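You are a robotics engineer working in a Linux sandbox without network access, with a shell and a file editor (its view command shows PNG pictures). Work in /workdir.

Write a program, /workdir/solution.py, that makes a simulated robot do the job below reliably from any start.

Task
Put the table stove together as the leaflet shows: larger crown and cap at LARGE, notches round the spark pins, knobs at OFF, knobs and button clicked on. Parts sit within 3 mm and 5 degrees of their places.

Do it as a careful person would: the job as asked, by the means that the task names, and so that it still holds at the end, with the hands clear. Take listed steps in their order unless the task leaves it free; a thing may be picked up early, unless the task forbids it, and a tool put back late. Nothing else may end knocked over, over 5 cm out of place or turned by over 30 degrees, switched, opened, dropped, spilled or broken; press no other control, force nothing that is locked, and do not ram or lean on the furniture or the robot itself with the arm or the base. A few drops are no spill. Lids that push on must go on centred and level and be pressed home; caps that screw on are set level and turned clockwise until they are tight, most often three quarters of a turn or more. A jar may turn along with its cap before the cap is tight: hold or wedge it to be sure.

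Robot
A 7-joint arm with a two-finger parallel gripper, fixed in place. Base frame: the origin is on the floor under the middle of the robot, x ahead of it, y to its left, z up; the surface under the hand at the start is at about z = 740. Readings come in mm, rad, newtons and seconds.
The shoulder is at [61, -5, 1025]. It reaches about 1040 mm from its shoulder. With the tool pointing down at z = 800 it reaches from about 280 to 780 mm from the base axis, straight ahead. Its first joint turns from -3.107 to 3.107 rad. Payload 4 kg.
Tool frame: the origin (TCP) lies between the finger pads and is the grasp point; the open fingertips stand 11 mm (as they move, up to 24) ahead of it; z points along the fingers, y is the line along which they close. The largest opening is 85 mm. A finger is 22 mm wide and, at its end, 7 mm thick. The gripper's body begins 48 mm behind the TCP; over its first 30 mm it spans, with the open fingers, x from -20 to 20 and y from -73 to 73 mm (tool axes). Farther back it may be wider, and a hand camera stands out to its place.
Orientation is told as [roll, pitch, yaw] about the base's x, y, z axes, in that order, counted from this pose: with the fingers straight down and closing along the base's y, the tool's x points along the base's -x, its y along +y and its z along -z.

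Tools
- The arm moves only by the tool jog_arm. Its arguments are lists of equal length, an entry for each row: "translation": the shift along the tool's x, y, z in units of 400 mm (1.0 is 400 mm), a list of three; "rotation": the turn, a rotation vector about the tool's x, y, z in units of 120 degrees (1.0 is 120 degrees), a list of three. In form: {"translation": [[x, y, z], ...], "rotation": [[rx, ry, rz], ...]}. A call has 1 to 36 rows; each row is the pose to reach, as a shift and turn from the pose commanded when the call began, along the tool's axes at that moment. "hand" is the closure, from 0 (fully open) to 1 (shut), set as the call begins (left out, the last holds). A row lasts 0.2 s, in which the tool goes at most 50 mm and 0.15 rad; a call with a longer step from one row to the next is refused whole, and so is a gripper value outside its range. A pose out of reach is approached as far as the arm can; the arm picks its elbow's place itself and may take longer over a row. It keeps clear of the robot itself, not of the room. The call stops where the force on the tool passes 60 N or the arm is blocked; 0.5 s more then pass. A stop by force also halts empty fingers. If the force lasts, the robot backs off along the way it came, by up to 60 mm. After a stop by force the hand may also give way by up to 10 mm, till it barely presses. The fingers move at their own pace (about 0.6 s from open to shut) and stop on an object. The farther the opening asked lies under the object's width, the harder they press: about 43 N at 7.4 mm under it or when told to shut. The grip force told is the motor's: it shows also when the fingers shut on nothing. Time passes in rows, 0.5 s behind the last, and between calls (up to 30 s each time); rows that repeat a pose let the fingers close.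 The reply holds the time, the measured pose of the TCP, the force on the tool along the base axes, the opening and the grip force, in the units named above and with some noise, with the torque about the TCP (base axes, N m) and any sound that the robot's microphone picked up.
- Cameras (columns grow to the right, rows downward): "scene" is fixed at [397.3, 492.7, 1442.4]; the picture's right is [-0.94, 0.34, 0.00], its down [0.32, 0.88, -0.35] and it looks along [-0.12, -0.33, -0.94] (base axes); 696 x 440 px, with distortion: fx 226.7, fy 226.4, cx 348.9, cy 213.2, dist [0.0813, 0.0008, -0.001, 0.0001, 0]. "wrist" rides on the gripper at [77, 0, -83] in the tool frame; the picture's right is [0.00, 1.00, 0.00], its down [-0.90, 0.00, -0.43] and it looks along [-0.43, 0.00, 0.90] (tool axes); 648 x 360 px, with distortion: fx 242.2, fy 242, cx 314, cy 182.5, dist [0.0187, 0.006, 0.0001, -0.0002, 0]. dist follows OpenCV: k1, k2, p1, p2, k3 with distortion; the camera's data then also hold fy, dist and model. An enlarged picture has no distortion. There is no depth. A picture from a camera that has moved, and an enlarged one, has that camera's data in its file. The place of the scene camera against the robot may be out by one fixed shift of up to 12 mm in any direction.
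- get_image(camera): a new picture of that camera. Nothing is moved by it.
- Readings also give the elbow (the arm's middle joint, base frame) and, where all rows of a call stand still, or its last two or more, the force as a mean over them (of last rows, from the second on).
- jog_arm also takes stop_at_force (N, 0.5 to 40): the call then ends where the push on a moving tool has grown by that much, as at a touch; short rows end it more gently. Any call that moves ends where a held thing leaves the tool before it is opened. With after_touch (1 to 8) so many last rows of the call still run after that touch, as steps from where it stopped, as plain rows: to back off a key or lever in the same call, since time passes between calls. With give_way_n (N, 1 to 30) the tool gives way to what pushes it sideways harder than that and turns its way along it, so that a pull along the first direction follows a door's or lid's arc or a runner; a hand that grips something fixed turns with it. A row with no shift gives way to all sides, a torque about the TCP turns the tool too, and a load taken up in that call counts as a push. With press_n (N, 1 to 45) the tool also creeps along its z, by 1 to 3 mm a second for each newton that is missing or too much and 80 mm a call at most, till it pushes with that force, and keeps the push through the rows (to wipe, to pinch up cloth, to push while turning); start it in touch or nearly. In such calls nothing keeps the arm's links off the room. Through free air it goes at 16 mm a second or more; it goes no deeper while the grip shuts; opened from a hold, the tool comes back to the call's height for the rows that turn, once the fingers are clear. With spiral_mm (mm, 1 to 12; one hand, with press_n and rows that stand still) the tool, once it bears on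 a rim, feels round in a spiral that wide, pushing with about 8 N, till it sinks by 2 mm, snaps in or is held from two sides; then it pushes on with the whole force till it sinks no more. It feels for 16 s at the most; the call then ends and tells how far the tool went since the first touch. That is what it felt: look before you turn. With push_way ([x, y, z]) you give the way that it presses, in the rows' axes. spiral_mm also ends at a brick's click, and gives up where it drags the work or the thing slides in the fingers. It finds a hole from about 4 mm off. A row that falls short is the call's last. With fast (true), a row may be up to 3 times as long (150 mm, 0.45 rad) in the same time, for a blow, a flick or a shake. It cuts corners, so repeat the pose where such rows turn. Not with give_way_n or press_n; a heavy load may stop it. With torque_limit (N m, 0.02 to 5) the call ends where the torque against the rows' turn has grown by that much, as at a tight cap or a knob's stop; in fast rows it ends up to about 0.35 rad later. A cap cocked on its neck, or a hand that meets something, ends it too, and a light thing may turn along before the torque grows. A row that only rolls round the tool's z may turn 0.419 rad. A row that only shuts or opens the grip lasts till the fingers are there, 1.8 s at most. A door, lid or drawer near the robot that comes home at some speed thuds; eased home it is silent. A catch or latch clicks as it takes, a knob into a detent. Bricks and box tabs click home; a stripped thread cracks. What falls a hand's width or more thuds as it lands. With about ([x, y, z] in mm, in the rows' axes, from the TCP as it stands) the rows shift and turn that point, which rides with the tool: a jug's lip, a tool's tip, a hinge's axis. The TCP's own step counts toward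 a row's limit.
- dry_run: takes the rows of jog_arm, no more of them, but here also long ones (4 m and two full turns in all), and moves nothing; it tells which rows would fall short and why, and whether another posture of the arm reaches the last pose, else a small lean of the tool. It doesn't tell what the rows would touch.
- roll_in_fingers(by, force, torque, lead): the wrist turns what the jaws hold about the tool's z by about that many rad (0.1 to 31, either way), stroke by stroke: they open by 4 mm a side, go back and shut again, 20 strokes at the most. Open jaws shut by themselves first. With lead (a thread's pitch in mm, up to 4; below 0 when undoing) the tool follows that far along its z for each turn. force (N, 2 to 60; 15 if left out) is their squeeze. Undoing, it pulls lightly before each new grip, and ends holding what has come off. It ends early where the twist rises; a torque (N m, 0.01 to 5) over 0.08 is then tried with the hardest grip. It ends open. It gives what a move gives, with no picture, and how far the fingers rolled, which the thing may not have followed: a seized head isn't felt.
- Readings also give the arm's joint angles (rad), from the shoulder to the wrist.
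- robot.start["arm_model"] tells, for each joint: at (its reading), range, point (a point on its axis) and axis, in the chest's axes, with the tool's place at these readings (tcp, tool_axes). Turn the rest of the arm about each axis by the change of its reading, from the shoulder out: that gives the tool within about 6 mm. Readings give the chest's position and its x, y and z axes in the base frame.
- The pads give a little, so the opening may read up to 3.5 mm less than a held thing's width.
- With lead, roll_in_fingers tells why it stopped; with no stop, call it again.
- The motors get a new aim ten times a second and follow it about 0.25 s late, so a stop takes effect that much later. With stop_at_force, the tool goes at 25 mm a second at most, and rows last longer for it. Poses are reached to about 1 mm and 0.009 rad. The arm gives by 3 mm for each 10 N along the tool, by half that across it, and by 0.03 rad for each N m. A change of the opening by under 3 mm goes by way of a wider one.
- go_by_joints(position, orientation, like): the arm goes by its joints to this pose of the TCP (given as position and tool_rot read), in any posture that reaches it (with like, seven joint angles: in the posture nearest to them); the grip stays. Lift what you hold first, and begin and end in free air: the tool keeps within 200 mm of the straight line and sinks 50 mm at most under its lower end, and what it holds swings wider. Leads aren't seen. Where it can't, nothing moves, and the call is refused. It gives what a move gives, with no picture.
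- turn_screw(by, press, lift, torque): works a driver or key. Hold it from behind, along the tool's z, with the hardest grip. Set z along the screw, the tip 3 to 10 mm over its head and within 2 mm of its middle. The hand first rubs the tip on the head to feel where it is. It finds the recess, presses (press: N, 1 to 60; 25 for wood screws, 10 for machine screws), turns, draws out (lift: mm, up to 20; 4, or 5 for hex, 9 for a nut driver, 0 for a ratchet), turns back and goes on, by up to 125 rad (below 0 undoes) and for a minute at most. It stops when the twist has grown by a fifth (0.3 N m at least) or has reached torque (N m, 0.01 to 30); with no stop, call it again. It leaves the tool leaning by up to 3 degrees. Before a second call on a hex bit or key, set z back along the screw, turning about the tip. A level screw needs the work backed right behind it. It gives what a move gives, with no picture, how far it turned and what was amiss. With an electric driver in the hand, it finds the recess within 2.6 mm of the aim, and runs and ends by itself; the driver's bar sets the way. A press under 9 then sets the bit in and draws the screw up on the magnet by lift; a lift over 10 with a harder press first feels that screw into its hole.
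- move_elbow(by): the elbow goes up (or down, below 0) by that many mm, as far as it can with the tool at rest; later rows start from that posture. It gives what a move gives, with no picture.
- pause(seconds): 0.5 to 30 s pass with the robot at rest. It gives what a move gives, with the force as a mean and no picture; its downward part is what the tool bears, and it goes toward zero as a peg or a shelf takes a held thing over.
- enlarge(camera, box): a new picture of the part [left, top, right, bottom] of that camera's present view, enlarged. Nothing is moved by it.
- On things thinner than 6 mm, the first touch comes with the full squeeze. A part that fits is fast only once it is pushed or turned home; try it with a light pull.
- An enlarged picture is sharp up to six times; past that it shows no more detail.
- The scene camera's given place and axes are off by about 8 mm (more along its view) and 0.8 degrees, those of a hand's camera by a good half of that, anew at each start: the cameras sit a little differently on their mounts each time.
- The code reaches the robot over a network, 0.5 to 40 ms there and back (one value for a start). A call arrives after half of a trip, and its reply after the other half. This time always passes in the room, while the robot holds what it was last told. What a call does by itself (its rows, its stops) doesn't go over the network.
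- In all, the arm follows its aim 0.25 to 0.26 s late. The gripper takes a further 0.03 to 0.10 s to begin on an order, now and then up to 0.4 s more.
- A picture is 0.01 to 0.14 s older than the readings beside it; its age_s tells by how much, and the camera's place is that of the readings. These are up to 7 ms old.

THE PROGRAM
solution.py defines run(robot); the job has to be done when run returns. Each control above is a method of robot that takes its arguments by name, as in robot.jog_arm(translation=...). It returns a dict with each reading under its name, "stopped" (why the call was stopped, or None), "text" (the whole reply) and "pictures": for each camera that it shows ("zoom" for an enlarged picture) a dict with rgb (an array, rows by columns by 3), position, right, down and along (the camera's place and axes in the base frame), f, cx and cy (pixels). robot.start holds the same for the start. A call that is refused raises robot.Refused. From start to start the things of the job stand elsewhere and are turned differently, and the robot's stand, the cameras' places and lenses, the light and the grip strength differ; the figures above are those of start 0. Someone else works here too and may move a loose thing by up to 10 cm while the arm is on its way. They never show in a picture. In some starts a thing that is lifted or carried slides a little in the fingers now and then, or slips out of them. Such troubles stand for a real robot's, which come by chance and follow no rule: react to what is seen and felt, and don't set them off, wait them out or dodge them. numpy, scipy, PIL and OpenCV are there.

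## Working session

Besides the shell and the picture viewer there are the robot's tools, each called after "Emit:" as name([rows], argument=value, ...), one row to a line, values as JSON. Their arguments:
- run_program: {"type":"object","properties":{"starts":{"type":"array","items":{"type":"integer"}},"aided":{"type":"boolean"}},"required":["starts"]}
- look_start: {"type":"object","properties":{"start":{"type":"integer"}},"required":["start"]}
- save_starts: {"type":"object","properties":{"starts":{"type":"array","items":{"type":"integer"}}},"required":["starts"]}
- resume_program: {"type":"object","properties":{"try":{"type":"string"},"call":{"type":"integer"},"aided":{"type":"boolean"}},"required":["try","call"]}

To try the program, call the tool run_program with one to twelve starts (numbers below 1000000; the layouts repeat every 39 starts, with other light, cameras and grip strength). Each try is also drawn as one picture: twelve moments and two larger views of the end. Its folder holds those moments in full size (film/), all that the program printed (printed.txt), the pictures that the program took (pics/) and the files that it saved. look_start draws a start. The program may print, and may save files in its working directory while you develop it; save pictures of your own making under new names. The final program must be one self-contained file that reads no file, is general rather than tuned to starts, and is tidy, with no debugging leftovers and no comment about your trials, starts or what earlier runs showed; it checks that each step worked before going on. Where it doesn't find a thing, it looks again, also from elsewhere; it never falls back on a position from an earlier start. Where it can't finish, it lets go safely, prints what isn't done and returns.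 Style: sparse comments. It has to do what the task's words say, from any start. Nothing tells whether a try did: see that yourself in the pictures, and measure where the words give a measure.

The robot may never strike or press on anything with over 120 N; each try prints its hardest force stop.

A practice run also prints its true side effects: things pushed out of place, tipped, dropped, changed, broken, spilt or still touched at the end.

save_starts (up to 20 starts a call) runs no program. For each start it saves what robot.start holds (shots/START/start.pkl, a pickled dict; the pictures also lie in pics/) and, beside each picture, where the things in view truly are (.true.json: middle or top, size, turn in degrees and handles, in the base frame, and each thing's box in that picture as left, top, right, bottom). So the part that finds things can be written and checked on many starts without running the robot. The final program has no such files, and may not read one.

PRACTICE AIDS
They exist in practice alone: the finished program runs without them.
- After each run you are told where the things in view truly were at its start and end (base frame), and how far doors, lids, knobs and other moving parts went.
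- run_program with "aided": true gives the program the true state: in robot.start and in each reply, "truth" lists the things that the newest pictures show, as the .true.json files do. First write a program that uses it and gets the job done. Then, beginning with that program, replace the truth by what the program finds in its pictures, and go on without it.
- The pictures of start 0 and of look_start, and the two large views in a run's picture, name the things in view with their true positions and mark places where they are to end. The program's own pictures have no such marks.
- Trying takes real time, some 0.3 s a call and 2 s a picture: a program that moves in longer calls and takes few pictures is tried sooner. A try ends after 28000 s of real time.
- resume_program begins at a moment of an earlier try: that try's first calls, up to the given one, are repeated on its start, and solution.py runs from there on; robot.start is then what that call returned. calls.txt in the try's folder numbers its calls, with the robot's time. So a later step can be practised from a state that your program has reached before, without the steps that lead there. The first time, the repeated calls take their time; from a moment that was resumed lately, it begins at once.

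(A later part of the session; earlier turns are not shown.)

```bash
cd /workdir; cat src/b_view.py src/f_job.py
```

```text
# ---------------------------------------------------------------- pictures

# Weights of red, green and blue, and an offset, that make a thing of this colour stand out dark.
GREY, BLACK, RED = (0, 1, 0, 0), (1.4, 0, -0.4, 0), (-1, 1, 0, 140)


def finger_solids(opening):
    """Convex pieces of the two fingers in the tool frame."""
    y, z = opening / 2, fingertip(opening)
    pieces = [np.r_[box((-11, 11), (y, y + 7), (z, z - 38)), box((-8, 8), (y + 14,), (z - 5, z - 38))],
              np.r_[box((-11, 11), (y, y + 14), (z - 36,)), box((-20, 20), (y - 2, y + 32), (z - 42, z - 60))],
              np.r_[box((-20, 20), (y - 2, y + 32), (z - 58,)), box((-20, 20), (0, 73), (-60, -85))]]
    return [piece * [1, side, 1] for piece in pieces for side in (1, -1)]


class View:
    """A picture of the wrist camera, with the camera's pose corrected by its mounting error."""

    def __init__(self, picture, mount, tool, opening):
        self.rgb = np.ascontiguousarray(picture['rgb'])
        self.images = {}
        self.grey = self.image(GREY)
        u, _, v = np.linalg.svd(np.array([picture['right'], picture['down'], picture['along']], float).T)
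        self.given = shift(*picture['position'])
        self.given[:3, :3] = u @ v
        self.focal = np.array([picture['f'], picture.get('fy', picture['f'])])
        self.centre = np.array([picture['cx'], picture['cy']]) - 0.5
        self.distortion = picture.get('dist')
        self.size = np.array(self.grey.shape[::-1])
        self.tool, self.opening = tool, opening
        self.remount(mount)

    def image(self, colour):
        if colour not in self.images:
            mixed = np.maximum(self.rgb @ np.float32(colour[:3]) + colour[3], 0)
            self.images[colour] = cv2.GaussianBlur(mixed, (0, 0), 0.7)
        return self.images[colour]

    def remount(self, mount):
        self.camera = self.given @ step(mount)
        self.eye = self.camera[:3, 3]
        self.clear = np.zeros(self.grey.shape, np.uint8)
        self.clear[2:-2, 2:-2] = 1
        for piece in finger_solids(self.opening):
            self.hide(carry(self.tool, piece + 0.7 * np.sign(piece - piece.mean(0))))

    def hide(self, solid):
        hull = cv2.convexHull(np.clip(self.project(solid), -2e4, 2e4).astype(np.int32))
        cv2.fillConvexPoly(self.clear, hull, 0)

    def project(self, points, camera=None):
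        d = local(self.camera if camera is None else camera, points)
        xy = d[..., :2] / np.maximum(d[..., 2:], 1.0)
        if self.distortion is not None:
            k1, k2, p1, p2 = self.distortion[:4]
            x, y = xy[..., 0], xy[..., 1]
            r2 = np.minimum(x * x + y * y, 4.0)
            grow = 1 + k1 * r2 + k2 * r2 * r2 + 2 * p1 * y + 2 * p2 * x
            xy = np.stack([x * grow + p2 * r2, y * grow + p1 * r2], -1)
        return xy * self.focal + self.centre

    def scale(self, point):
        """Pixels for a millimetre at the point."""
        return self.focal[0] / max(local(self.camera, point)[2], 1.0)

    def covers(self, point, other, radius):
        """Whether the other point lies, in the picture, within that radius of the point."""
        return length(self.project(point) - self.project(other)) < radius * self.scale(point)

    def pick(self, image, pixels):
        flat = np.clip(pixels, -9, 9e3).astype(np.float32).reshape(-1, pixels.shape[-2], 2)
        return cv2.remap(image, flat, None, cv2.INTER_LINEAR).reshape(pixels.shape[:-1] + image.shape[2:])

    def sees(self, pixels):
        return self.pick(self.clear, pixels) > 0

    def brightness(self, points):
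        pixels = self.project(points)
        values = self.pick(self.grey, pixels)[self.sees(pixels)]
        return np.median(values) + 10 if len(values) else math.nan


class Plan:
    """A view redrawn as seen from straight above, true to scale at one height."""

    def __init__(self, view, middle, half, grain=1.5, colour=GREY):
        self.view, self.grain = view, grain
        ticks = np.arange(-half, half + grain / 2, grain)
        x, y = np.meshgrid(ticks, ticks)
        self.points = np.stack([x, y, 0 * x], -1) + middle
        pixels = view.project(self.points)
        blur = 0.4 * grain * view.scale(np.asarray(middle))
        self.grey = view.pick(cv2.GaussianBlur(view.image(colour), (0, 0), blur), pixels)
        self.clear = cv2.erode(view.sees(pixels).astype(np.uint8), np.ones((3, 3)))

    def gradient(self):
        """The direction of the brightness gradient as a complex number, fading where it is weak."""
        soft = cv2.GaussianBlur(np.log(self.grey + 25), (0, 0), 1.0)
        field = (np.gradient(soft, axis=1) + 1j * np.gradient(soft, axis=0)) * self.clear
        return field / np.sqrt(np.abs(field) ** 2 + 0.04 ** 2)

    def match(self, field, points, directions):
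        """For each place, how well the field agrees with the directions at the points around it."""
        cells = np.round(points[:, :2] / self.grain).astype(int)
        half = np.abs(cells).max()
        kernel = np.zeros((2 * half + 1, 2 * half + 1), complex)
        np.add.at(kernel, (cells[:, 1] + half, cells[:, 0] + half), directions / len(points))
        return sum(cv2.filter2D(part(field).astype(np.float32), -1, part(kernel).astype(np.float32),
                                borderType=cv2.BORDER_CONSTANT) for part in (np.real, np.imag) if part(kernel).any())

    def poses(self, scores, angles, least, count):
        """The best few places and turns, from a map of scores for each of the angles."""
        score, best = np.max(scores, 0), np.argmax(scores, 0)
        size = 2 * int(12 / self.grain) + 1
        tops = np.argwhere((score >= cv2.dilate(score, np.ones((size, size)))) & (score > least))
        return [shift(*self.points[cell]) @ turn(z=angles[best[cell]])
                for cell in sorted(map(tuple, tops), key=lambda cell: -score[cell])[:count]]


class Shape:
    """What a thing looks like: convex solids that stand out dark, lines on it and a bore through it.

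    A line is points, directions across it and a sign: 1 where it gets lighter along these
    directions, 0 where that depends on the light. A bore is a radius and a height.
    """

    def __init__(self, solids=(), lines=(), colour=GREY, bore=None):
        self.solids, self.lines, self.colour, self.bore = list(solids), list(lines), colour, bore
        self.corners = np.concatenate(self.solids + [line[0] for line in self.lines])

    def lines_from(self, eye):
        if not self.bore:
            return self.lines
        points, across, sign = ring_line(self.bore[0], 0, -1, 96)
        points[:, 2] = self.bore[1] * (((eye - points) * across).sum(1) > 0)
        return self.lines + [(points, across, sign)]

    def edges(self, view, pose):
        """Points on the edges in sight, their pixels, the directions across them and their signs."""
        found = []
        hulls = []
        for solid in self.solids:
            pixels = view.project(carry(pose, solid))
            order = cv2.convexHull(pixels.astype(np.float32), returnPoints=False)[:, 0]
            corners, flat = solid[order], pixels[order]
            sides = np.roll(flat, -1, 0) - flat
            spans = np.maximum(np.linalg.norm(sides, axis=1), 1e-6)
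            outward = sides[:, ::-1] * [1, -1] / spans[:, None]
            hulls.append((outward, (outward * flat).sum(1)))
            count = int(np.clip(spans.sum() / 3, 24, 400 / (1 + len(self.solids) // 3)))
            along = np.interp((np.arange(count) + 0.5) / count * spans.sum(),
                              np.r_[0, spans.cumsum()], np.arange(len(spans) + 1))
            i, t = along.astype(int), (along % 1)[:, None]
            found.append([corners[i] * (1 - t) + np.roll(corners, -1, 0)[i] * t, outward[i], np.ones(count)])
        for k, entry in enumerate(found if len(found) > 1 else ()):
            pixels = view.project(carry(pose, entry[0]))
            bare = np.all([(pixels @ outward.T - offset).max(1) > 1.5
                           for j, (outward, offset) in enumerate(hulls) if j != k], 0)
            found[k] = [column[bare] for column in entry]
        for points, across, sign in self.lines_from(local(pose, view.eye)):
            tangent = np.cross([0, 0, 1], across)
            pixels = view.project(carry(pose, np.stack([points, points + 0.1 * tangent, points + 0.1 * across])))
            normal = (pixels[1] - pixels[0])[:, ::-1] * [1, -1]
            normal *= np.sign((normal * (pixels[2] - pixels[0])).sum(1))[:, None]
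            normal /= np.maximum(np.linalg.norm(normal, axis=1), 1e-9)[:, None]
            found.append([points, normal, np.full(len(points), sign)])
        points, across, signs = (np.concatenate(column) for column in zip(*found))
        pixels = view.project(carry(pose, points))
        seen = view.sees(pixels + 2 * across) & view.sees(pixels - 2 * across)
        return points[seen], pixels[seen], across[seen], signs[seen], seen.mean()


def ring_line(radius, z, sign, count=48, gap=0.0):
    points = circle(radius, z, count)
    points = points[np.abs(np.arctan2(points[:, 1], points[:, 0])) >= gap]
    return points, points * [1, 1, 0] / radius, sign


def straight_line(start, end, across, count):
    t = (np.arange(count)[:, None] + 0.5) / count
    return np.array(start) * (1 - t) + np.array(end) * t, np.tile(np.array(across, float), (count, 1)), 1


def edge_offsets(view, colour, pixels, across, signs, span):
    """How far the picture's edges lie from the pixels, and how distinct they are (0 to 1)."""
    stride = max(0.5, span / 10)
    offsets = np.arange(-round(span / stride) - 2, round(span / stride) + 3) * stride
    profile = view.pick(view.image(colour), pixels[:, None] + offsets[:, None] * across[:, None])
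    slopes = (profile[:, 2:] - profile[:, :-2]) / (2 * stride)
    slopes = np.where(signs[:, None] == 0, np.abs(slopes), slopes * signs[:, None])
    middle = slopes[:, 1:-1]
    crests = np.where((middle >= slopes[:, :-2]) & (middle >= slopes[:, 2:]), middle, 0)
    crests *= np.clip(110 / (profile[:, 2:-2] + 18), 1, 4)      # in the dark, a small step counts for more
    i = (crests * (1 - 0.5 * (offsets[2:-2] / offsets[-2]) ** 2)).argmax(1)
    k = np.arange(len(i))
    before, best, after = slopes[k, i], slopes[k, i + 1], slopes[k, i + 2]
    fine = np.clip(0.5 * (before - after) / np.minimum(before - 2 * best + after, -1e-6), -0.5, 0.5)
    return offsets[i + 2] + fine * stride, np.clip((crests[k, i] - 1.5) / 4, 0, 1)


class Fit:
    """The pose at which a shape's edges lie on those in the views.

    slack tells how far the pose may be from the guess, as shifts and turns in the axes, a frame on
    the shape. Dark outlines look a little larger or smaller than they are, by swell pixels. Each
    view but the last may be out by some tenths of a millimetre.
    """

    def __init__(self, shape, guess, views, slack, search=4.0, swell=None, axes=np.eye(4)):
        def placed(state):
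            return guess @ axes @ step(state) @ np.linalg.inv(axes)

        spreads = np.r_[slack, 0.4 * (swell is None), [0.3, 0.3] * (len(views) - 1), 0, 0]
        weights = np.maximum(spreads, 1e-5) ** -2
        prior = np.zeros(len(spreads))
        prior[6] = swell or 0.0
        state, nudges = prior.copy(), np.diag([0.01] * 3 + [1e-4] * 3)
        self.scores, self.sight = [0.0], 0.0
        for reach in (1.0, 1.0, 0.6, 0.35, 0.2, 0.0, 0.0):
            pose, rows, sights = placed(state), [], []
            for k, view in enumerate(views):
                points, pixels, across, signs, sight = shape.edges(view, pose)
                if len(points) < 8:
                    continue
                scale, drift = view.scale(pose[:3, 3]), slice(7 + 2 * k, 9 + 2 * k)
                span = max(reach * search * scale, 1.5, 0.5 * scale)
                offsets, distinct = edge_offsets(view, shape.colour, pixels + scale * state[drift], across, signs, span)
                moved = view.project(np.stack([carry(placed(state[:6] + nudge), points) for nudge in nudges]))
                jacobian = np.zeros((len(points), len(state)))
                jacobian[:, :6] = ((moved - pixels) * across).sum(2).T / nudges.diagonal()
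                jacobian[:, 6], jacobian[:, drift] = signs, scale * across
                rows.append((jacobian, offsets - state[6] * signs, distinct, span))
                sights.append(sight)
            if not rows:
                break
            change = np.zeros(len(state))
            for narrow in (1.2, 0.8, 0.55, 0.55):
                normal, pull, self.scores = np.diag(weights), weights * (prior - state), []
                for jacobian, offsets, distinct, span in rows:
                    miss = offsets - jacobian @ change
                    trust = distinct * np.clip(1 - (miss / (narrow * span)) ** 2, 0, 1) ** 2
                    trust *= min(1.0, 60 / len(trust)) / (0.25 * span) ** 2
                    normal += jacobian.T @ (jacobian * trust[:, None])
                    pull += jacobian.T @ (offsets * trust)
                    self.scores.append(np.mean(distinct * (np.abs(miss) < 0.45 * span)))
                change = np.linalg.solve(normal, pull)
            state += change
            self.sight = max(sights)
        self.pose, self.swell, self.change = placed(state), state[6], state[:6]
        self.score = float(np.mean(self.scores))


def plainest(fits, margin=0.08):
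    """The first of the fits that is about as good as the best."""
    best = max(fit.score for fit in fits)
    return next(fit for fit in fits if fit.score >= best - margin)


class Eye:
    """The wrist camera."""
    RAY = 0.17      # the line of sight that is used, off the tool's z: clear of the fingers

    def __init__(self, arm):
        self.arm = arm
        self.mount = np.zeros(6)
        picture = arm.robot.get_image(camera='wrist')['pictures']['wrist']
        self.wide = View(picture, self.mount, arm.pose, arm.opening)
        self.in_tool = np.linalg.inv(arm.pose) @ self.wide.given

    def picture(self, points=None, margin=10.0):
        """A new picture, enlarged around the points if there are any."""
        if points is None:
            picture = self.arm.robot.get_image(camera='wrist')['pictures']['wrist']
        else:
            camera = self.arm.pose @ self.in_tool @ step(self.mount)
            pixels = self.wide.project(points, camera)
            border = margin * self.wide.focal[0] / length(points.mean(0) - camera[:3, 3])
            size = np.clip(np.ptp(pixels, axis=0) + 2 * border, self.wide.size / 6, self.wide.size)
            corner = np.clip((pixels.min(0) + pixels.max(0) - size) / 2, 0, self.wide.size - size)
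            frame = [int(value) for value in np.r_[corner, corner + size]]
            picture = self.arm.robot.enlarge(camera='wrist', box=frame)['pictures']['zoom']
        given = View(picture, self.mount, self.arm.pose, self.arm.opening).given
        return View(picture, self.mount, given @ np.linalg.inv(self.in_tool), self.arm.opening)

    def viewpoints(self, target, distance, facing=None, slant=0.0):
        """Tool poses in reach that show the target, as nearly at this slant as can be."""
        facing = azimuth(target) if facing is None else facing
        for extra in sorted(np.arange(-0.8, 0.81, 0.08), key=abs):
            tool = turn(z=facing) @ DOWN @ turn(y=self.RAY + slant + extra)
            ray = np.array([-math.sin(self.RAY), 0, math.cos(self.RAY)])
            tool[:3, 3] = target - carry(tool, CAMERA + distance * ray)
            if reachable(tool, bend=0.42):
                yield tool


# ---------------------------------------------------------------- finding things

TABLE_HEIGHT = 740.0
CRUISE = 66.0           # height over the stove's plate that clears everything on it
SURE, LIKELY = 0.58, 0.4    # scores of a fit in an enlarged picture


class Scout:
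    """Moves about over the table and keeps the world up to date."""
    STOVE_VIEWS = ((0, 40, 0, 0.1), (-130, 20, 1.57, 0), (-100, 20, 1.57, 0.6), (-110, 50, 0, -0.3),
                   (110, 50, 0, 0.45), (100, 20, -1.57, 0.6), (130, 20, -1.57, 0))
    TABLE_VIEWS = ((420, 130), (400, -120), (0, -170), (-400, -120), (-420, 130))

    def __init__(self, arm):
        self.arm, self.eye = arm, Eye(arm)
        self.world = None

    def find_stove(self):
        """Finds the stove, calibrates the camera on it and returns the views."""
        for distance, bearing in itertools.product((380, 460), (0.45, 0.0, 0.9, -0.5)):
            middle = SHOULDER * [1, 1, 0] + carry(turn(z=bearing), [470, 0, TABLE_HEIGHT + STOVE_HEIGHT])
            self.arm.settle(next(self.eye.viewpoints(middle, distance)))
            stove = stove_from_rings(ring_places(self.eye.picture(), middle))[0]
            if stove is None:
                continue
            views = []
            for x, y, facing, slant in self.STOVE_VIEWS:
                for tool in self.eye.viewpoints(carry(stove, [x, y, 0]), 280, heading(stove) + math.pi / 2 + facing, slant):
                    self.arm.sweep([tool])
                    views.append(self.eye.picture())
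                    break
            found = calibrate(views, stove)
            if found:
                self.eye.mount, stove = found
                self.world = World(stove, large_side(views, stove))
                return views
        raise Stuck('the stove was not found')

    def get_bearings(self):
        stove_views, views = self.find_stove(), []
        world = self.world
        for x, y in self.TABLE_VIEWS:
            self.look_at(carry(world.table, [x, y, 0]), 350)
            views.append(self.eye.picture())
            self.scan(views[-1])
        trays = [find_sheet(views, world.table, TRAY_EDGE, (x, 0, 0), (63, 84, 0.112)) for x in (-400, 400)]
        world.trays = [tray for tray in trays if tray is not None]
        leaflet = find_sheet(stove_views + views, world.table, LEAFLET_EDGE, (0, 320, 0), (140, 98, 0.196))
        if leaflet is not None:
            world.leaflet = leaflet

    def travel(self, goal, cargo=None):
        """Goes to the goal over everything, and round the front of the leaflet if need be."""
        stove = self.world.stove
        points = hand_points(self.arm.opening, self.arm.opening)
        if cargo is not None:
            points = np.r_[points, cargo]

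        def aloft(tool):
            return raised(tool, max(0, stove[2, 3] + CRUISE - carry(tool, points)[:, 2].min()))

        def in_front(tool):
            return shift(*-stove[:3, 1] * max(0, local(stove, tool[:3, 3])[1] - 20)) @ tool

        up, down = aloft(self.arm.aim), aloft(goal)
        rows = [row for row in self.arm.route([up, down]) if row[2, 3] > min(up[2, 3], down[2, 3]) - 1]
        detour = [in_front(up), in_front(down)] if self.world.gaps(rows, points).min() < 15 else []
        self.arm.sweep([up, *detour, down, goal])

    def untwist(self):
        """Brings the empty arm back into its usual posture, high over the stove."""
        arm = self.arm
        home = next(self.eye.viewpoints(carry(self.world.stove, [0, -40, 0]), 380))
        arm.line(within_reach(raised(arm.aim, max(0, home[2, 3] - arm.aim[2, 3]))))
        arm.follow(arm.route([home]))
        arm.settle(home)

    def look_at(self, target, distance, slant=0.0, aside=0.0):
        if self.arm.twisted():
            self.untwist()
        hand = hand_points(self.arm.opening, self.arm.opening)
        for extra, more in itertools.product((0, 60), (0, 0.6, -0.6, 1.2, -1.2)):
            for tool in self.eye.viewpoints(target, distance + extra, azimuth(target) + aside + more, slant):
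                if self.world.gaps([tool], hand).min() > 25:
                    self.travel(tool)
                    return
        raise Trouble('there is no room to look')

    def examine(self, part):
        """What an enlarged picture shows of this kind at the part's place."""
        views = [self.eye.picture(part.corners())]
        fit = part.kind.recognise(views, part.pose)
        return Part(part.kind, fit.pose, fit.score, views)

    def study(self, part):
        """The stray part that pictures from three sides show near this one, or None."""
        kind, views = part.kind, []
        for slant, aside in ((0, 0), (-0.45, 1.1), (-0.45, -1.1)):
            self.look_at(part.place, 200 + kind.radius, slant, aside)
            views.append(self.eye.picture(part.corners(), 25))
        fit = kind.recognise_stray(views, part.pose)
        return Part(kind, fit.pose, fit.score, views) if fit.score > kind.plain + 0.15 else None

    def scan(self, view):
        """Takes in the parts that the view shows lying level on the table."""
        world = self.world
        middle = np.r_[view.eye[:2], world.table[2, 3] + 2.5]
        hints = [hint for kind in KINDS if world.free_seats(kind) for hint in kind.hints(view, middle, 300)
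                 if world.on_table(hint.place)]
        seen = []
        for hint in sorted(hints, key=lambda hint: -hint.score):
            known = [part for part in world.known(hint.kind) if part.apart(hint.pose) < 8]
            if known:
                seen += known
            elif not any(part.apart(hint.pose) < 0.6 * part.kind.radius for part in seen if part.kind is not SUPPORT):
                found = self.examine(hint)
                if found.score > SURE:
                    seen.append(found)
                elif found.score > LIKELY:
                    world.leads.append(found)
        world.update(seen)

    def find_stray(self, kind, view, place):
        """Takes in and returns a part of this kind near the place, however it lies."""
        world = self.world
        hints = [seat for seat in world.free_seats(kind) if length((seat.place - place)[:2]) < 150]
        hints += sorted(kind.stray_hints(view, np.r_[place[:2], world.table[2, 3] + 3], 220), key=lambda hint: -hint.score)
        done, leads = [part for part in world.loose + world.filled if part.kind is kind], []
        for hint in hints:
            if (len(leads) < 5 and hint.place[2] > world.floor(hint.place) - 12
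                    and not any(view.covers(part.middle, hint.middle, 0.4 * kind.radius) for part in done)):
                done.append(hint)
                fit = kind.recognise_stray([self.eye.picture(hint.corners(), 25)], hint.pose)
                leads.append(Part(kind, fit.pose, fit.score))
        for lead in sorted(leads, key=lambda lead: -lead.score):
            found = self.study(lead) if lead.score > kind.plain else None
            if found and all(part.apart(found.pose) > 5 for part in world.loose + world.filled if part.kind is kind):
                world.loose.append(found)
                return found
        return None

    def search(self, kind, place, aside=0.0):
        """Takes in what lies around the place; if one of this kind is still missing, returns any stray one."""
        self.look_at(np.r_[place[:2], self.world.floor(place)], 310, aside=aside)
        view = self.eye.picture()
        self.scan(view)
        return self.find_stray(kind, view, place) if self.world.misses(kind) else None

    def sight(self, part):
        """The part as a fresh, close look shows it, or None if it is no longer there."""
        world = self.world
        if world.astray(part):
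            found = self.study(part)
        else:
            self.look_at(part.place, 200 + part.kind.radius)
            found = self.examine(part)
            if found.score < SURE:
                found = self.study(found) if found.score > LIKELY else None
        world.forget(part)
        if found:
            world.loose.append(found)
        return found

    def locate(self, seat):
        """A loose part for the seat, just seen. One that lies astray may be in the way, and comes first."""
        world, kind = self.world, seat.kind
        places = [seat.place] + [carry(world.table, [x, y, 0]) for x, y in self.TABLE_VIEWS + ((-110, 20), (110, 20))]
        searches = itertools.product((0.0, 0.8, -0.8), places)
        for _ in range(3 * len(places)):
            parts = world.known(kind) or [lead for lead in world.leads if lead.kind is kind]
            if parts:
                part = min(parts, key=lambda part: (not world.astray(part), part.apart(seat.pose)))
                found = self.sight(part) or self.search(kind, part.place)
                world.forget(part)
            else:
                aside, place = next(searches)
                found = self.search(kind, place, aside)
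            if found:
                return found
        raise Stuck(f'no {kind.name} was found')
```

```bash
cd /workdir; cat src/x_dev.py src/x_drop.py lg.sh rp.py; grep -H -E ">>>|UNSEATED" runs/024_start*/log.txt | cut -c1-220
```

```text
import sys, os, time, pickle
np.set_printoptions(precision=2, suppress=True, linewidth=200)
CALLS = [0]; TRUTH = []; LOG = open('log.txt', 'w'); _print = print; SHOTS = []
def log(*a): _print(*a, file=LOG, flush=True)
def print(*a): _print(*a); log('>>>', *a)
def six(d): return np.r_[d[:3], np.degrees(d[3:6])].round(1)
def log_calls(robot):
    def hook(name, fn):
        def g(**kw):
            CALLS[0] += 1
            r = fn(**kw)
            if 'truth' in r: TRUTH[:] = r['truth']
            if name in ('get_image', 'enlarge'): return r
            a = {k: (len(v) if k == 'translation' else v) for k, v in kw.items() if k not in ('rotation', 'like', 'orientation', 'position', 'push_way')}
            log(' ', CALLS[0], name[:3], a, *[np.array(r[k]) for k in ('position', 'joint angles', 'contact_force', 'opening', 'grip_force', 'heard') if k in r], (r.get('stopped') or '')[:60],
                  *[l[:200] for l in r['text'].split('\n') if 'reach' in l or 'short' in l or 'touch' in l or 'spiral' in l or 'sank' in l])
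            return r
        return g
    for name in ('jog_arm', 'get_image', 'enlarge', 'go_by_joints', 'move_elbow', 'pause', 'dry_run'):
        setattr(robot, name, hook(name, getattr(robot, name)))
def overlay(v, shape, pose, label):
    im = v.rgb[..., ::-1].copy()
    e = v.clear != cv2.erode(v.clear, np.ones((2, 2))); im[e] = (255, 120, 0)
    for u in shape.edges(v, pose)[1]: cv2.circle(im, tuple((u * 16).astype(int).tolist()), 9, (0, 255, 0), -1, cv2.LINE_AA, 4)
    cv2.putText(im, label, (4, 16), 0, 0.55, (0, 255, 255), 1); return im
_Fit = Fit
class Fit(_Fit):
    def __init__(self, shape, guess, views, *a, **k):
        super().__init__(shape, guess, views, *a, **k)
        f = sys._getframe(1); names = []
        while f and len(names) < 7: names.append(f.f_code.co_name); f = f.f_back
        if 'recognise_stray' in names or 'stray_hints' in names or 'hints' in names or 'ring_sightings' in names or 'large_side' in names: return
        kind = next((q for q in KINDS if q.shape is shape), None)
        if kind is None or names[0] == 'recognise': return
        report(self, kind, views, '<'.join([n for n in names if n[0] != '<' and n not in ('fit', 'refit', 'refine')][:2]))
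def report(self, kind, views, who):
        shape = kind.shape
        t = min((t for t in TRUTH if 'size' in t and t['name'].split()[-1] == kind.name.split()[-1]), key=lambda t: length(self.pose[:3, 3] - t['centre']), default=None)
        tr = '' if t is None else f"TRUE d={np.r_[(carry(self.pose,[0,0,kind.height/2]) - t['centre'])].round(1)} yaw {math.degrees(wrap(heading(self.pose) - math.radians(t['yaw'] + 90 * (kind is KNOB)), kind.period or 1e-6)):.0f} tilt {t['tilt']}"
        log(CALLS[0], who, kind.name, f'score {self.score:.2f} sight {self.sight:.2f} swell {self.swell:.1f}', six(self.change), self.pose[:3, 3].round(1), f'lean {math.degrees(lean(self.pose)):.1f}', tr)
        cv2.imwrite(f'f{CALLS[0]:04d}_{who.split("<")[0]}.jpg', overlay(views[-1], shape, self.pose, f'{CALLS[0]} {who} {self.score:.2f}'))
def after(cls, name, fn):
    old = getattr(cls, name)
    def g(self, *a, **k):
        before = getattr(getattr(self, 'load', None), 'in_tool', None)
        r = old(self, *a, **k); fn(self, r, before, *a); return r
    setattr(cls, name, g)
after(Kind, 'recognise_stray', lambda s, r, b, views, guess: report(r, s, views, 'stray%d' % len(views)))
after(Fitter, 'check_load', lambda s, r, b: log('slide', s.load.kind.name, six(difference(b, s.load.in_tool)), s.arm.opening))
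after(Fitter, 'bring', lambda s, r, b, goal: log('down', s.load.kind.name, six(difference(goal, s.arm.pose @ s.load.in_tool)), bool(s.arm.stopped), s.arm.force))
after(Fitter, 'work_home', lambda s, r, b, goal: log('home', s.load.kind.name, r, six(difference(goal, s.arm.pose @ s.load.in_tool)), s.arm.sounds))
after(Fitter, 'is_seated', lambda s, r, b, seat: log('seated' if r else '>>> UNSEATED', seat.kind.name))
after(Scout, 'untwist', lambda s, r, b: log('>>> untwist', CALLS[0]))
after(Fitter, 'set_aside', lambda s, r, b: log('>>> aside'))
after(Scout, 'search', lambda s, r, b, kind, *a: log('>>> search', kind.name, 'stray' if r else 'misses' if s.world.misses(kind) else 'level'))
after(World, 'seat_of', lambda s, r, b, part: r and log('>>> in its seat', part.kind.name))
_run = run
def run(robot):
    log_calls(robot)
    _run(robot)
    log('cpu', time.process_time(), 'calls', CALLS[0])


import random
DROPS = []
def truth_of(kind, place):
    ts = [t for t in TRUTH if 'size' in t and t['name'].split()[-1] == kind.name.split()[-1] and (kind.name.split()[0] not in ('large', 'small') or t['name'].split()[0] == kind.name.split()[0])]
    return min(ts, key=lambda t: length(place[:2] - t['centre'][:2]), default=None)
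class Dropper(Fitter):
    drops = 0
    def bring(self, goal):
        if self.drops <= 0: return super().bring(goal)
        self.drops -= 1
        arm, load = self.arm, self.load
        self.rise(30)
        def sweep(goals):
            rows = arm.route(goals); n = min(len(rows), int(len(rows) * random.uniform(0.0, 1.08)) + 1)
            if not arm.follow(rows[:n]): raise Trouble('real slip')
            self.at = arm.pose @ load.in_tool
            arm.follow(rows[n:n + 3] + [rows[min(n + 2, len(rows) - 1)]] * 4, hand=max(0, 1 - (load.width + 25) / 85))
            self.rise(25); arm.grip(0)
            raise Trouble('DROP')
        arm.sweep = sweep
        try: self.scout.travel(raised(goal @ load.tool, HOVER), load.corners())
        finally: del arm.sweep
    def recover(self, kind):
        super().recover(kind)
        if getattr(self, 'at', None) is not None:
            t, world = truth_of(kind, self.at[:3, 3]), self.world
            if t: log('>>> DROP', kind.name, 'from', local(world.stove, self.at[:3, 3]).round(), 'to', local(world.stove, t['centre']).round(), 'tilt', t['tilt'], 'call', CALLS[0])
            self.at = None
    def complete(self, seat):
        if not self.world.filled: random.seed(int(abs(self.arm.joints.sum()) * 1e4) + 1)
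        self.drops = random.random() < CHANCE.get(seat.kind.name.split()[-1], 0)
        super().complete(seat)
CHANCE = dict(pan=.3, crown=.3, cap=.35, support=.35, bezel=.4, knob=.3, button=.5)
Fitter = Dropper
#!/bin/bash
# lg.sh rundir from to
awk -v a=$2 -v b=$3 '/^ *[0-9]/{n=$1+0; p=(n>=a && n<=b)} p' runs/$1/log.txt | sed -E 's/  +/ /g; s/the commanded pose.*//; s/\{.translation.: //; s/(\]) \[[^]]*\] (\[)/\1 \2/' | cut -c1-${4:-170}
"""replay helpers: pictures of a run by call number"""
from data import *
import re
load('a_arm','b_view','c_stove','d_parts','e_world')
K={k.name:k for k in KINDS}
def pics(run):
    calls=[int(l.split()[0]) for l in open(f'runs/{run}/calls.txt') if l.split()[-1] in('get_image','enlarge')]
    fs=sorted((f for f in glob.glob(f'runs/{run}/pics/*.png') if not os.path.basename(f).startswith('000')),key=lambda f:int(os.path.basename(f).split('_')[0]))
    assert len(fs)==len(calls),(len(fs),len(calls))
    return dict(zip(calls,fs))
def view(f,opening=85,mount=np.zeros(6)):
    p=picfile(f); v=View(p,mount,np.eye(4),opening)
    it=shift(77,0,-83); it[:3,:3]=np.array([[0,1,0],[-.9026,0,-.4305],[-.4305,0,.9026]]).T
    return View(p,mount,v.given@np.linalg.inv(it),opening)
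def entries(run,who,name):
    for l in open(f'runs/{run}/log.txt'):
        m=re.match(r'(\d+) (\S+) (.*) score (\S+) .*\] \[(.*)\] lean (\S+) TRUE d=\[(.*)\]',l)
        if m and m[2]==who and m[3]==name:
            yield int(m[1]),float(m[4]),np.array(m[5].split(),float),np.array(m[7].split(),float)
def mount_of(run):
    f=f'runs/{run}/mount.npy'
    if not os.path.exists(f):
        P=pics(run); cs=sorted(P); vs=[view(P[c]) for c in cs[1:9]]
        middle=SHOULDER*[1,1,0]+carry(turn(z=.45),[470,0,794.6])
        st=stove_from_rings(ring_places(vs[0],middle))[0]
        m,st=calibrate(vs[1:],st); np.save(f,np.r_[m,st.ravel()])
    return np.load(f)[:6]
def all_entries(run):
    for l in open(f'runs/{run}/log.txt'):
        m=re.match(r'(\d+) (\S+) (.*) score (\S+) .*\] \[(.*)\] lean (\S+) TRUE d=\[(.*)\]',l)
        if m: yield int(m[1]),m[2],m[3],float(m[4]),np.array(m[5].split(),float),np.array(m[7].split(),float)
runs/024_start39/log.txt:>>> UNSEATED large cap
runs/024_start39/log.txt:>>> search large cap misses
runs/024_start39/log.txt:>>> search large cap misses
runs/024_start39/log.txt:>>> search large cap misses
runs/024_start39/log.txt:>>> search large cap misses
runs/024_start39/log.txt:>>> search large cap misses
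runs/024_start39/log.txt:>>> search large cap misses
runs/024_start39/log.txt:>>> search large cap misses
runs/024_start39/log.txt:>>> search large cap misses
runs/024_start39/log.txt:>>> search large cap misses
runs/024_start39/log.txt:>>> search large cap misses
runs/024_start39/log.txt:>>> search large cap misses
runs/024_start39/log.txt:>>> search large cap misses
runs/024_start39/log.txt:>>> search large cap misses
runs/024_start39/log.txt:>>> search large cap misses
runs/024_start39/log.txt:>>> search large cap misses
runs/024_start39/log.txt:>>> search large cap misses
runs/024_start39/log.txt:>>> search large cap misses
runs/024_start39/log.txt:>>> search large cap misses
runs/024_start39/log.txt:>>> search large cap misses
runs/024_start39/log.txt:>>> search large cap misses
runs/024_start39/log.txt:>>> search large cap misses
runs/024_start39/log.txt:>>> search large cap misses
runs/024_start39/log.txt:>>> search large cap misses
runs/024_start39/log.txt:>>> search large cap misses
runs/024_start39/log.txt:>>> Stopped: no large cap was found. Not in place: large cap.
runs/024_start44/log.txt:>>> UNSEATED large cap
runs/024_start44/log.txt:>>> UNSEATED knob
runs/024_start44/log.txt:>>> search large cap misses
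runs/024_start44/log.txt:>>> search large cap misses
runs/024_start44/log.txt:>>> search large cap misses
runs/024_start44/log.txt:>>> search large cap misses
runs/024_start44/log.txt:>>> search large cap misses
runs/024_start44/log.txt:>>> search large cap misses
runs/024_start44/log.txt:>>> search large cap misses
runs/024_start44/log.txt:>>> search large cap misses
runs/024_start44/log.txt:>>> search large cap misses
runs/024_start44/log.txt:>>> search large cap misses
runs/024_start44/log.txt:>>> search large cap misses
runs/024_start44/log.txt:>>> untwist 407
runs/024_start44/log.txt:>>> search large cap misses
runs/024_start44/log.txt:>>> search large cap misses
runs/024_start44/log.txt:>>> search large cap misses
runs/024_start44/log.txt:>>> search large cap misses
runs/024_start44/log.txt:>>> search large cap misses
runs/024_start44/log.txt:>>> search large cap misses
runs/024_start44/log.txt:>>> search large cap misses
runs/024_start44/log.txt:>>> search large cap misses
runs/024_start44/log.txt:>>> search large cap misses
runs/024_start44/log.txt:>>> search large cap misses
runs/024_start44/log.txt:>>> search large cap misses
runs/024_start44/log.txt:>>> search large cap misses
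runs/024_start44/log.txt:>>> search large cap misses
runs/024_start44/log.txt:>>> Stopped: no large cap was found. Not in place: large cap, knob.
runs/024_start46/log.txt:>>> UNSEATED knob
runs/024_start46/log.txt:>>> Trying again: the knob does not sit right.
runs/024_start46/log.txt:>>> search knob stray
runs/024_start46/log.txt:>>> Trying again: something is in the way at the knob.
runs/024_start46/log.txt:>>> untwist 293
runs/024_start46/log.txt:>>> search knob level
runs/024_start46/log.txt:>>> Trying again: something is in the way at the knob.
runs/024_start46/log.txt:>>> untwist 305
runs/024_start46/log.txt:>>> search knob level
runs/024_start46/log.txt:>>> Trying again: something is in the way at the knob.
runs/024_start46/log.txt:>>> untwist 317
runs/024_start46/log.txt:>>> search knob level
runs/024_start46/log.txt:>>> Trying again: something is in the way at the knob.
runs/024_start46/log.txt:>>> untwist 329
runs/024_start46/log.txt:>>> search knob level
runs/024_start46/log.txt:>>> Trying again: something is in the way at the knob.
runs/024_start46/log.txt:>>> untwist 341
runs/024_start46/log.txt:>>> search knob level
runs/024_start46/log.txt:>>> Trying again: the knob has moved.
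runs/024_start46/log.txt:>>> search knob level
runs/024_start46/log.txt:>>> The stove is put together.
runs/024_start48/log.txt:>>> Trying again: the pan support slipped out of the fingers.
runs/024_start48/log.txt:>>> Trying again: the arm was stopped on its way: stopped in row 1: the held thing left the tool; the commanded pose is now the measured one.
runs/024_start48/log.txt:>>> search pan support level
runs/024_start48/log.txt:>>> The stove is put together.
runs/024_start49/log.txt:>>> UNSEATED knob bezel
runs/024_start49/log.txt:>>> Trying again: the knob bezel does not sit right.
runs/024_start49/log.txt:>>> search knob bezel stray
runs/024_start49/log.txt:>>> in its seat knob bezel
runs/024_start49/log.txt:>>> UNSEATED knob
runs/024_start49/log.txt:>>> search knob stray
runs/024_start49/log.txt:>>> in its seat knob
runs/024_start49/log.txt:>>> The stove is put together.
runs/024_start50/log.txt:>>> Trying again: the drip pan slipped out of the fingers.
runs/024_start50/log.txt:>>> Trying again: the arm was stopped on its way: stopped in row 1: the held thing left the tool; the commanded pose is now the measured one.
runs/024_start50/log.txt:>>> search drip pan level
runs/024_start50/log.txt:>>> Trying again: the arm was stopped on its way: stopped in row 9: the held thing left the tool; the commanded pose is now the measured one.
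runs/024_start50/log.txt:>>> search large cap stray
runs/024_start50/log.txt:>>> UNSEATED small cap
runs/024_start50/log.txt:>>> search small cap misses
runs/024_start50/log.txt:>>> search small cap misses
runs/024_start50/log.txt:>>> search small cap misses
runs/024_start50/log.txt:>>> search small cap misses
runs/024_start50/log.txt:>>> search small cap misses
runs/024_start50/log.txt:>>> search small cap misses
runs/024_start50/log.txt:>>> search small cap misses
runs/024_start50/log.txt:>>> search small cap misses
runs/024_start50/log.txt:>>> search small cap misses
runs/024_start50/log.txt:>>> search small cap misses
runs/024_start50/log.txt:>>> search small cap misses
runs/024_start50/log.txt:>>> untwist 552
runs/024_start50/log.txt:>>> search small cap misses
runs/024_start50/log.txt:>>> search small cap misses
runs/024_start50/log.txt:>>> search small cap misses
runs/024_start50/log.txt:>>> search small cap misses
runs/024_start50/log.txt:>>> search small cap misses
runs/024_start50/log.txt:>>> search small cap misses
runs/024_start50/log.txt:>>> search small cap misses
runs/024_start50/log.txt:>>> search small cap misses
runs/024_start50/log.txt:>>> search small cap misses
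runs/024_start50/log.txt:>>> search small cap misses
runs/024_start50/log.txt:>>> search small cap misses
runs/024_start50/log.txt:>>> search small cap misses
runs/024_start50/log.txt:>>> search small cap misses
runs/024_start50/log.txt:>>> Stopped: no small cap was found. Not in place: small cap.
runs/024_start53/log.txt:>>> UNSEATED large cap
runs/024_start53/log.txt:>>> search large cap misses
runs/024_start53/log.txt:>>> search large cap misses
runs/024_start53/log.txt:>>> search large cap misses
runs/024_start53/log.txt:>>> search large cap misses
runs/024_start53/log.txt:>>> search large cap misses
runs/024_start53/log.txt:>>> search large cap misses
runs/024_start53/log.txt:>>> search large cap misses
runs/024_start53/log.txt:>>> search large cap misses
runs/024_start53/log.txt:>>> search large cap misses
runs/024_start53/log.txt:>>> search large cap misses
runs/024_start53/log.txt:>>> search large cap misses
runs/024_start53/log.txt:>>> search large cap misses
runs/024_start53/log.txt:>>> search large cap misses
runs/024_start53/log.txt:>>> search large cap misses
runs/024_start53/log.txt:>>> search large cap misses
runs/024_start53/log.txt:>>> search large cap misses
runs/024_start53/log.txt:>>> search large cap misses
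runs/024_start53/log.txt:>>> search large cap misses
runs/024_start53/log.txt:>>> search large cap misses
runs/024_start53/log.txt:>>> untwist 483
runs/024_start53/log.txt:>>> search large cap misses
runs/024_start53/log.txt:>>> search large cap misses
runs/024_start53/log.txt:>>> search large cap misses
runs/024_start53/log.txt:>>> search large cap misses
runs/024_start53/log.txt:>>> search large cap misses
runs/024_start53/log.txt:>>> Stopped: no large cap was found. Not in place: large cap.
runs/024_start56/log.txt:>>> The stove is put together.
runs/024_start57/log.txt:>>> The stove is put together.
runs/024_start58/log.txt:>>> Trying again: the knob has moved.
runs/024_start58/log.txt:>>> search knob level
runs/024_start58/log.txt:>>> UNSEATED small cap
runs/024_start58/log.txt:>>> search small cap misses
runs/024_start58/log.txt:>>> search small cap misses
runs/024_start58/log.txt:>>> search small cap misses
runs/024_start58/log.txt:>>> untwist 368
runs/024_start58/log.txt:>>> search small cap misses
runs/024_start58/log.txt:>>> search small cap misses
runs/024_start58/log.txt:>>> search small cap misses
runs/024_start58/log.txt:>>> search small cap misses
runs/024_start58/log.txt:>>> search small cap stray
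runs/024_start58/log.txt:>>> in its seat small cap
runs/024_start58/log.txt:>>> The stove is put together.
runs/024_start59/log.txt:>>> Trying again: the spark button has moved.
runs/024_start59/log.txt:>>> search spark button level
runs/024_start59/log.txt:>>> Trying again: something is in the way at the spark button.
runs/024_start59/log.txt:>>> search spark button level
runs/024_start59/log.txt:>>> Trying again: something is in the way at the spark button.
runs/024_start59/log.txt:>>> search spark button level
runs/024_start59/log.txt:>>> UNSEATED knob
runs/024_start59/log.txt:>>> search knob stray
runs/024_start59/log.txt:>>> in its seat knob
runs/024_start59/log.txt:>>> The stove is put together.
runs/024_start60/log.txt:>>> Trying again: the spark button does not go home.
runs/024_start60/log.txt:>>> aside
runs/024_start60/log.txt:>>> Trying again: the spark button does not go home.
runs/024_start60/log.txt:>>> aside
runs/024_start60/log.txt:>>> The stove is put together.
```

```bash
cd /workdir; for s in 39 44 50 53 58; do echo == $s; grep -B2 "UNSEATED" runs/024_start$s/log.txt | cut -c1-200; done; echo; for s in 46 49 59; do echo == $s; grep -B2 "UNSEATED" runs/024_start$s/log.txt | cut -c1-200; done
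```

```text
== 39
297 is_seated<g large cap score 0.20 sight 1.00 swell 0.2 [ 0.7  0.9  0.  -0.   0.  -0. ] [464.4 192.5 818.7] lean 0.0 TRUE d=[ 0.4 -0.5 -0.7] yaw 0 tilt 0
297 is_seated<g large cap score 0.21 sight 1.00 swell 0.0 [ 0.7  0.9  0.4 -0.1  0.1  0. ] [464.4 192.5 819.1] lean 0.2 TRUE d=[ 0.4 -0.5 -0.3] yaw 0 tilt 0
>>> UNSEATED large cap
== 44
290 is_seated<g large cap score 0.22 sight 1.00 swell 0.3 [-1.6  0.4  0.  -0.  -0.  -0. ] [489.3 139.5 818.6] lean 0.0 TRUE d=[ 1.3 -0.5 -0.8] yaw -0 tilt 0
290 is_seated<g large cap score 0.22 sight 1.00 swell 0.0 [-1.5  0.4  0.6 -0.  -0.2 -0. ] [489.2 139.5 819.1] lean 0.2 TRUE d=[ 1.2 -0.5 -0.3] yaw 0 tilt 0
>>> UNSEATED large cap
--
298 is_seated<g knob score 0.55 sight 1.00 swell -0.0 [ 0.1 -0.2  0.  -0.  -0.   0.4] [361.9 141.7 799.6] lean 0.0 TRUE d=[ 0.9 -0.3 -0.9] yaw 1 tilt 0
298 is_seated<g knob score 0.52 sight 1.00 swell 0.4 [ 4.5  0.9  7.9 -0.4 -6.2  0.9] [366.4 142.6 807.4] lean 6.3 TRUE d=[4.1 0.7 6.8] yaw 1 tilt 0
>>> UNSEATED knob
== 50
332 is_seated<g small cap score 0.04 sight 1.00 swell 0.0 [-0.3 -0.6  0.   0.  -0.  -0. ] [ 462.3 -177.7  818.8] lean 0.0 TRUE d=[-0.7  0.3 -0.6] yaw -0 tilt 0
332 is_seated<g small cap score 0.04 sight 1.00 swell 0.0 [-0.3 -0.7  0.2  0.1 -0.   0. ] [ 462.3 -177.7  819.1] lean 0.1 TRUE d=[-0.7  0.3 -0.3] yaw -0 tilt 0
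>>> UNSEATED small cap
== 53
288 is_seated<g large cap score 0.23 sight 1.00 swell 0.2 [-0.  1.  0. -0.  0. -0.] [515.3  36.4 818.7] lean 0.0 TRUE d=[ 0.3 -0.6 -0.7] yaw 0 tilt 0
288 is_seated<g large cap score 0.23 sight 1.00 swell 0.0 [-0.   0.9  0.4 -0.1  0.  -0. ] [515.3  36.4 819. ] lean 0.1 TRUE d=[ 0.3 -0.6 -0.4] yaw -0 tilt 0
>>> UNSEATED large cap
== 58
306 is_seated<g small cap score 0.21 sight 1.00 swell 0.1 [-0.4 -0.7  0.   0.  -0.  -0. ] [ 491.5 -135.3  818.8] lean 0.0 TRUE d=[-0.5 -0.3 -0.6] yaw 0 tilt 0
306 is_seated<g small cap score 0.21 sight 1.00 swell 0.0 [-0.4 -0.7  0.2  0.1 -0.  -0. ] [ 491.5 -135.3  819. ] lean 0.1 TRUE d=[-0.5 -0.3 -0.4] yaw 0 tilt 0
>>> UNSEATED small cap

== 46
242 is_seated<g knob score 0.78 sight 1.00 swell 0.2 [ 0.6 -0.2  0.   0.  -0.  -4.6] [368.  144.1 799.4] lean 0.0 TRUE d=[ 1.   0.1 -1.1] yaw -1 tilt 0
242 is_seated<g knob score 0.78 sight 1.00 swell 0.2 [ 0.5 -0.2  0.1  0.3 -0.3 -4. ] [368.  144.2 799.5] lean 0.5 TRUE d=[ 0.9  0.1 -1. ] yaw -0 tilt 0
>>> UNSEATED knob
== 49
208 is_seated<g knob bezel score 0.81 sight 1.00 swell 0.0 [ 0.6 -0.6  0.   0.  -0.  -0. ] [301.3 243.1 794.7] lean 0.0 TRUE d=[-0.7 -0.9  0.1] yaw 0 tilt 0
208 is_seated<g knob bezel score 0.81 sight 1.00 swell 0.0 [-0.9 -0.9  1.6  1.7 -4.7  0. ] [301.  244.6 796.3] lean 5.0 TRUE d=[-1.1  0.8  1.7] yaw -0 tilt 0
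>>> UNSEATED knob bezel
--
314 is_seated<g knob score 0.58 sight 1.00 swell 0.5 [-0.7 -0.5  0.  -0.  -0.   3.7] [301.2 243.2 799.7] lean 0.0 TRUE d=[-0.8 -0.8 -0.8] yaw 4 tilt 0
314 is_seated<g knob score 0.76 sight 1.00 swell 0.2 [-0.6 -0.4  2.7 -2.2  1.  -0. ] [301.4 243.3 802.4] lean 2.4 TRUE d=[-0.4 -0.2  1.9] yaw -0 tilt 0
>>> UNSEATED knob
== 59
338 is_seated<g knob score 0.43 sight 1.00 swell 0.1 [-1.3 -0.1  0.  -0.   0.   0.2] [410.1 160.5 799.8] lean 0.0 TRUE d=[ 0.1 -1.5 -0.7] yaw 1 tilt 0
338 is_seated<g knob score 0.70 sight 1.00 swell 0.5 [-0.3  0.2  7.4  1.3  1.2 -0.7] [410.6 161.4 807.2] lean 1.8 TRUE d=[ 1.  -0.6  6.7] yaw -0 tilt 0
>>> UNSEATED knob
```

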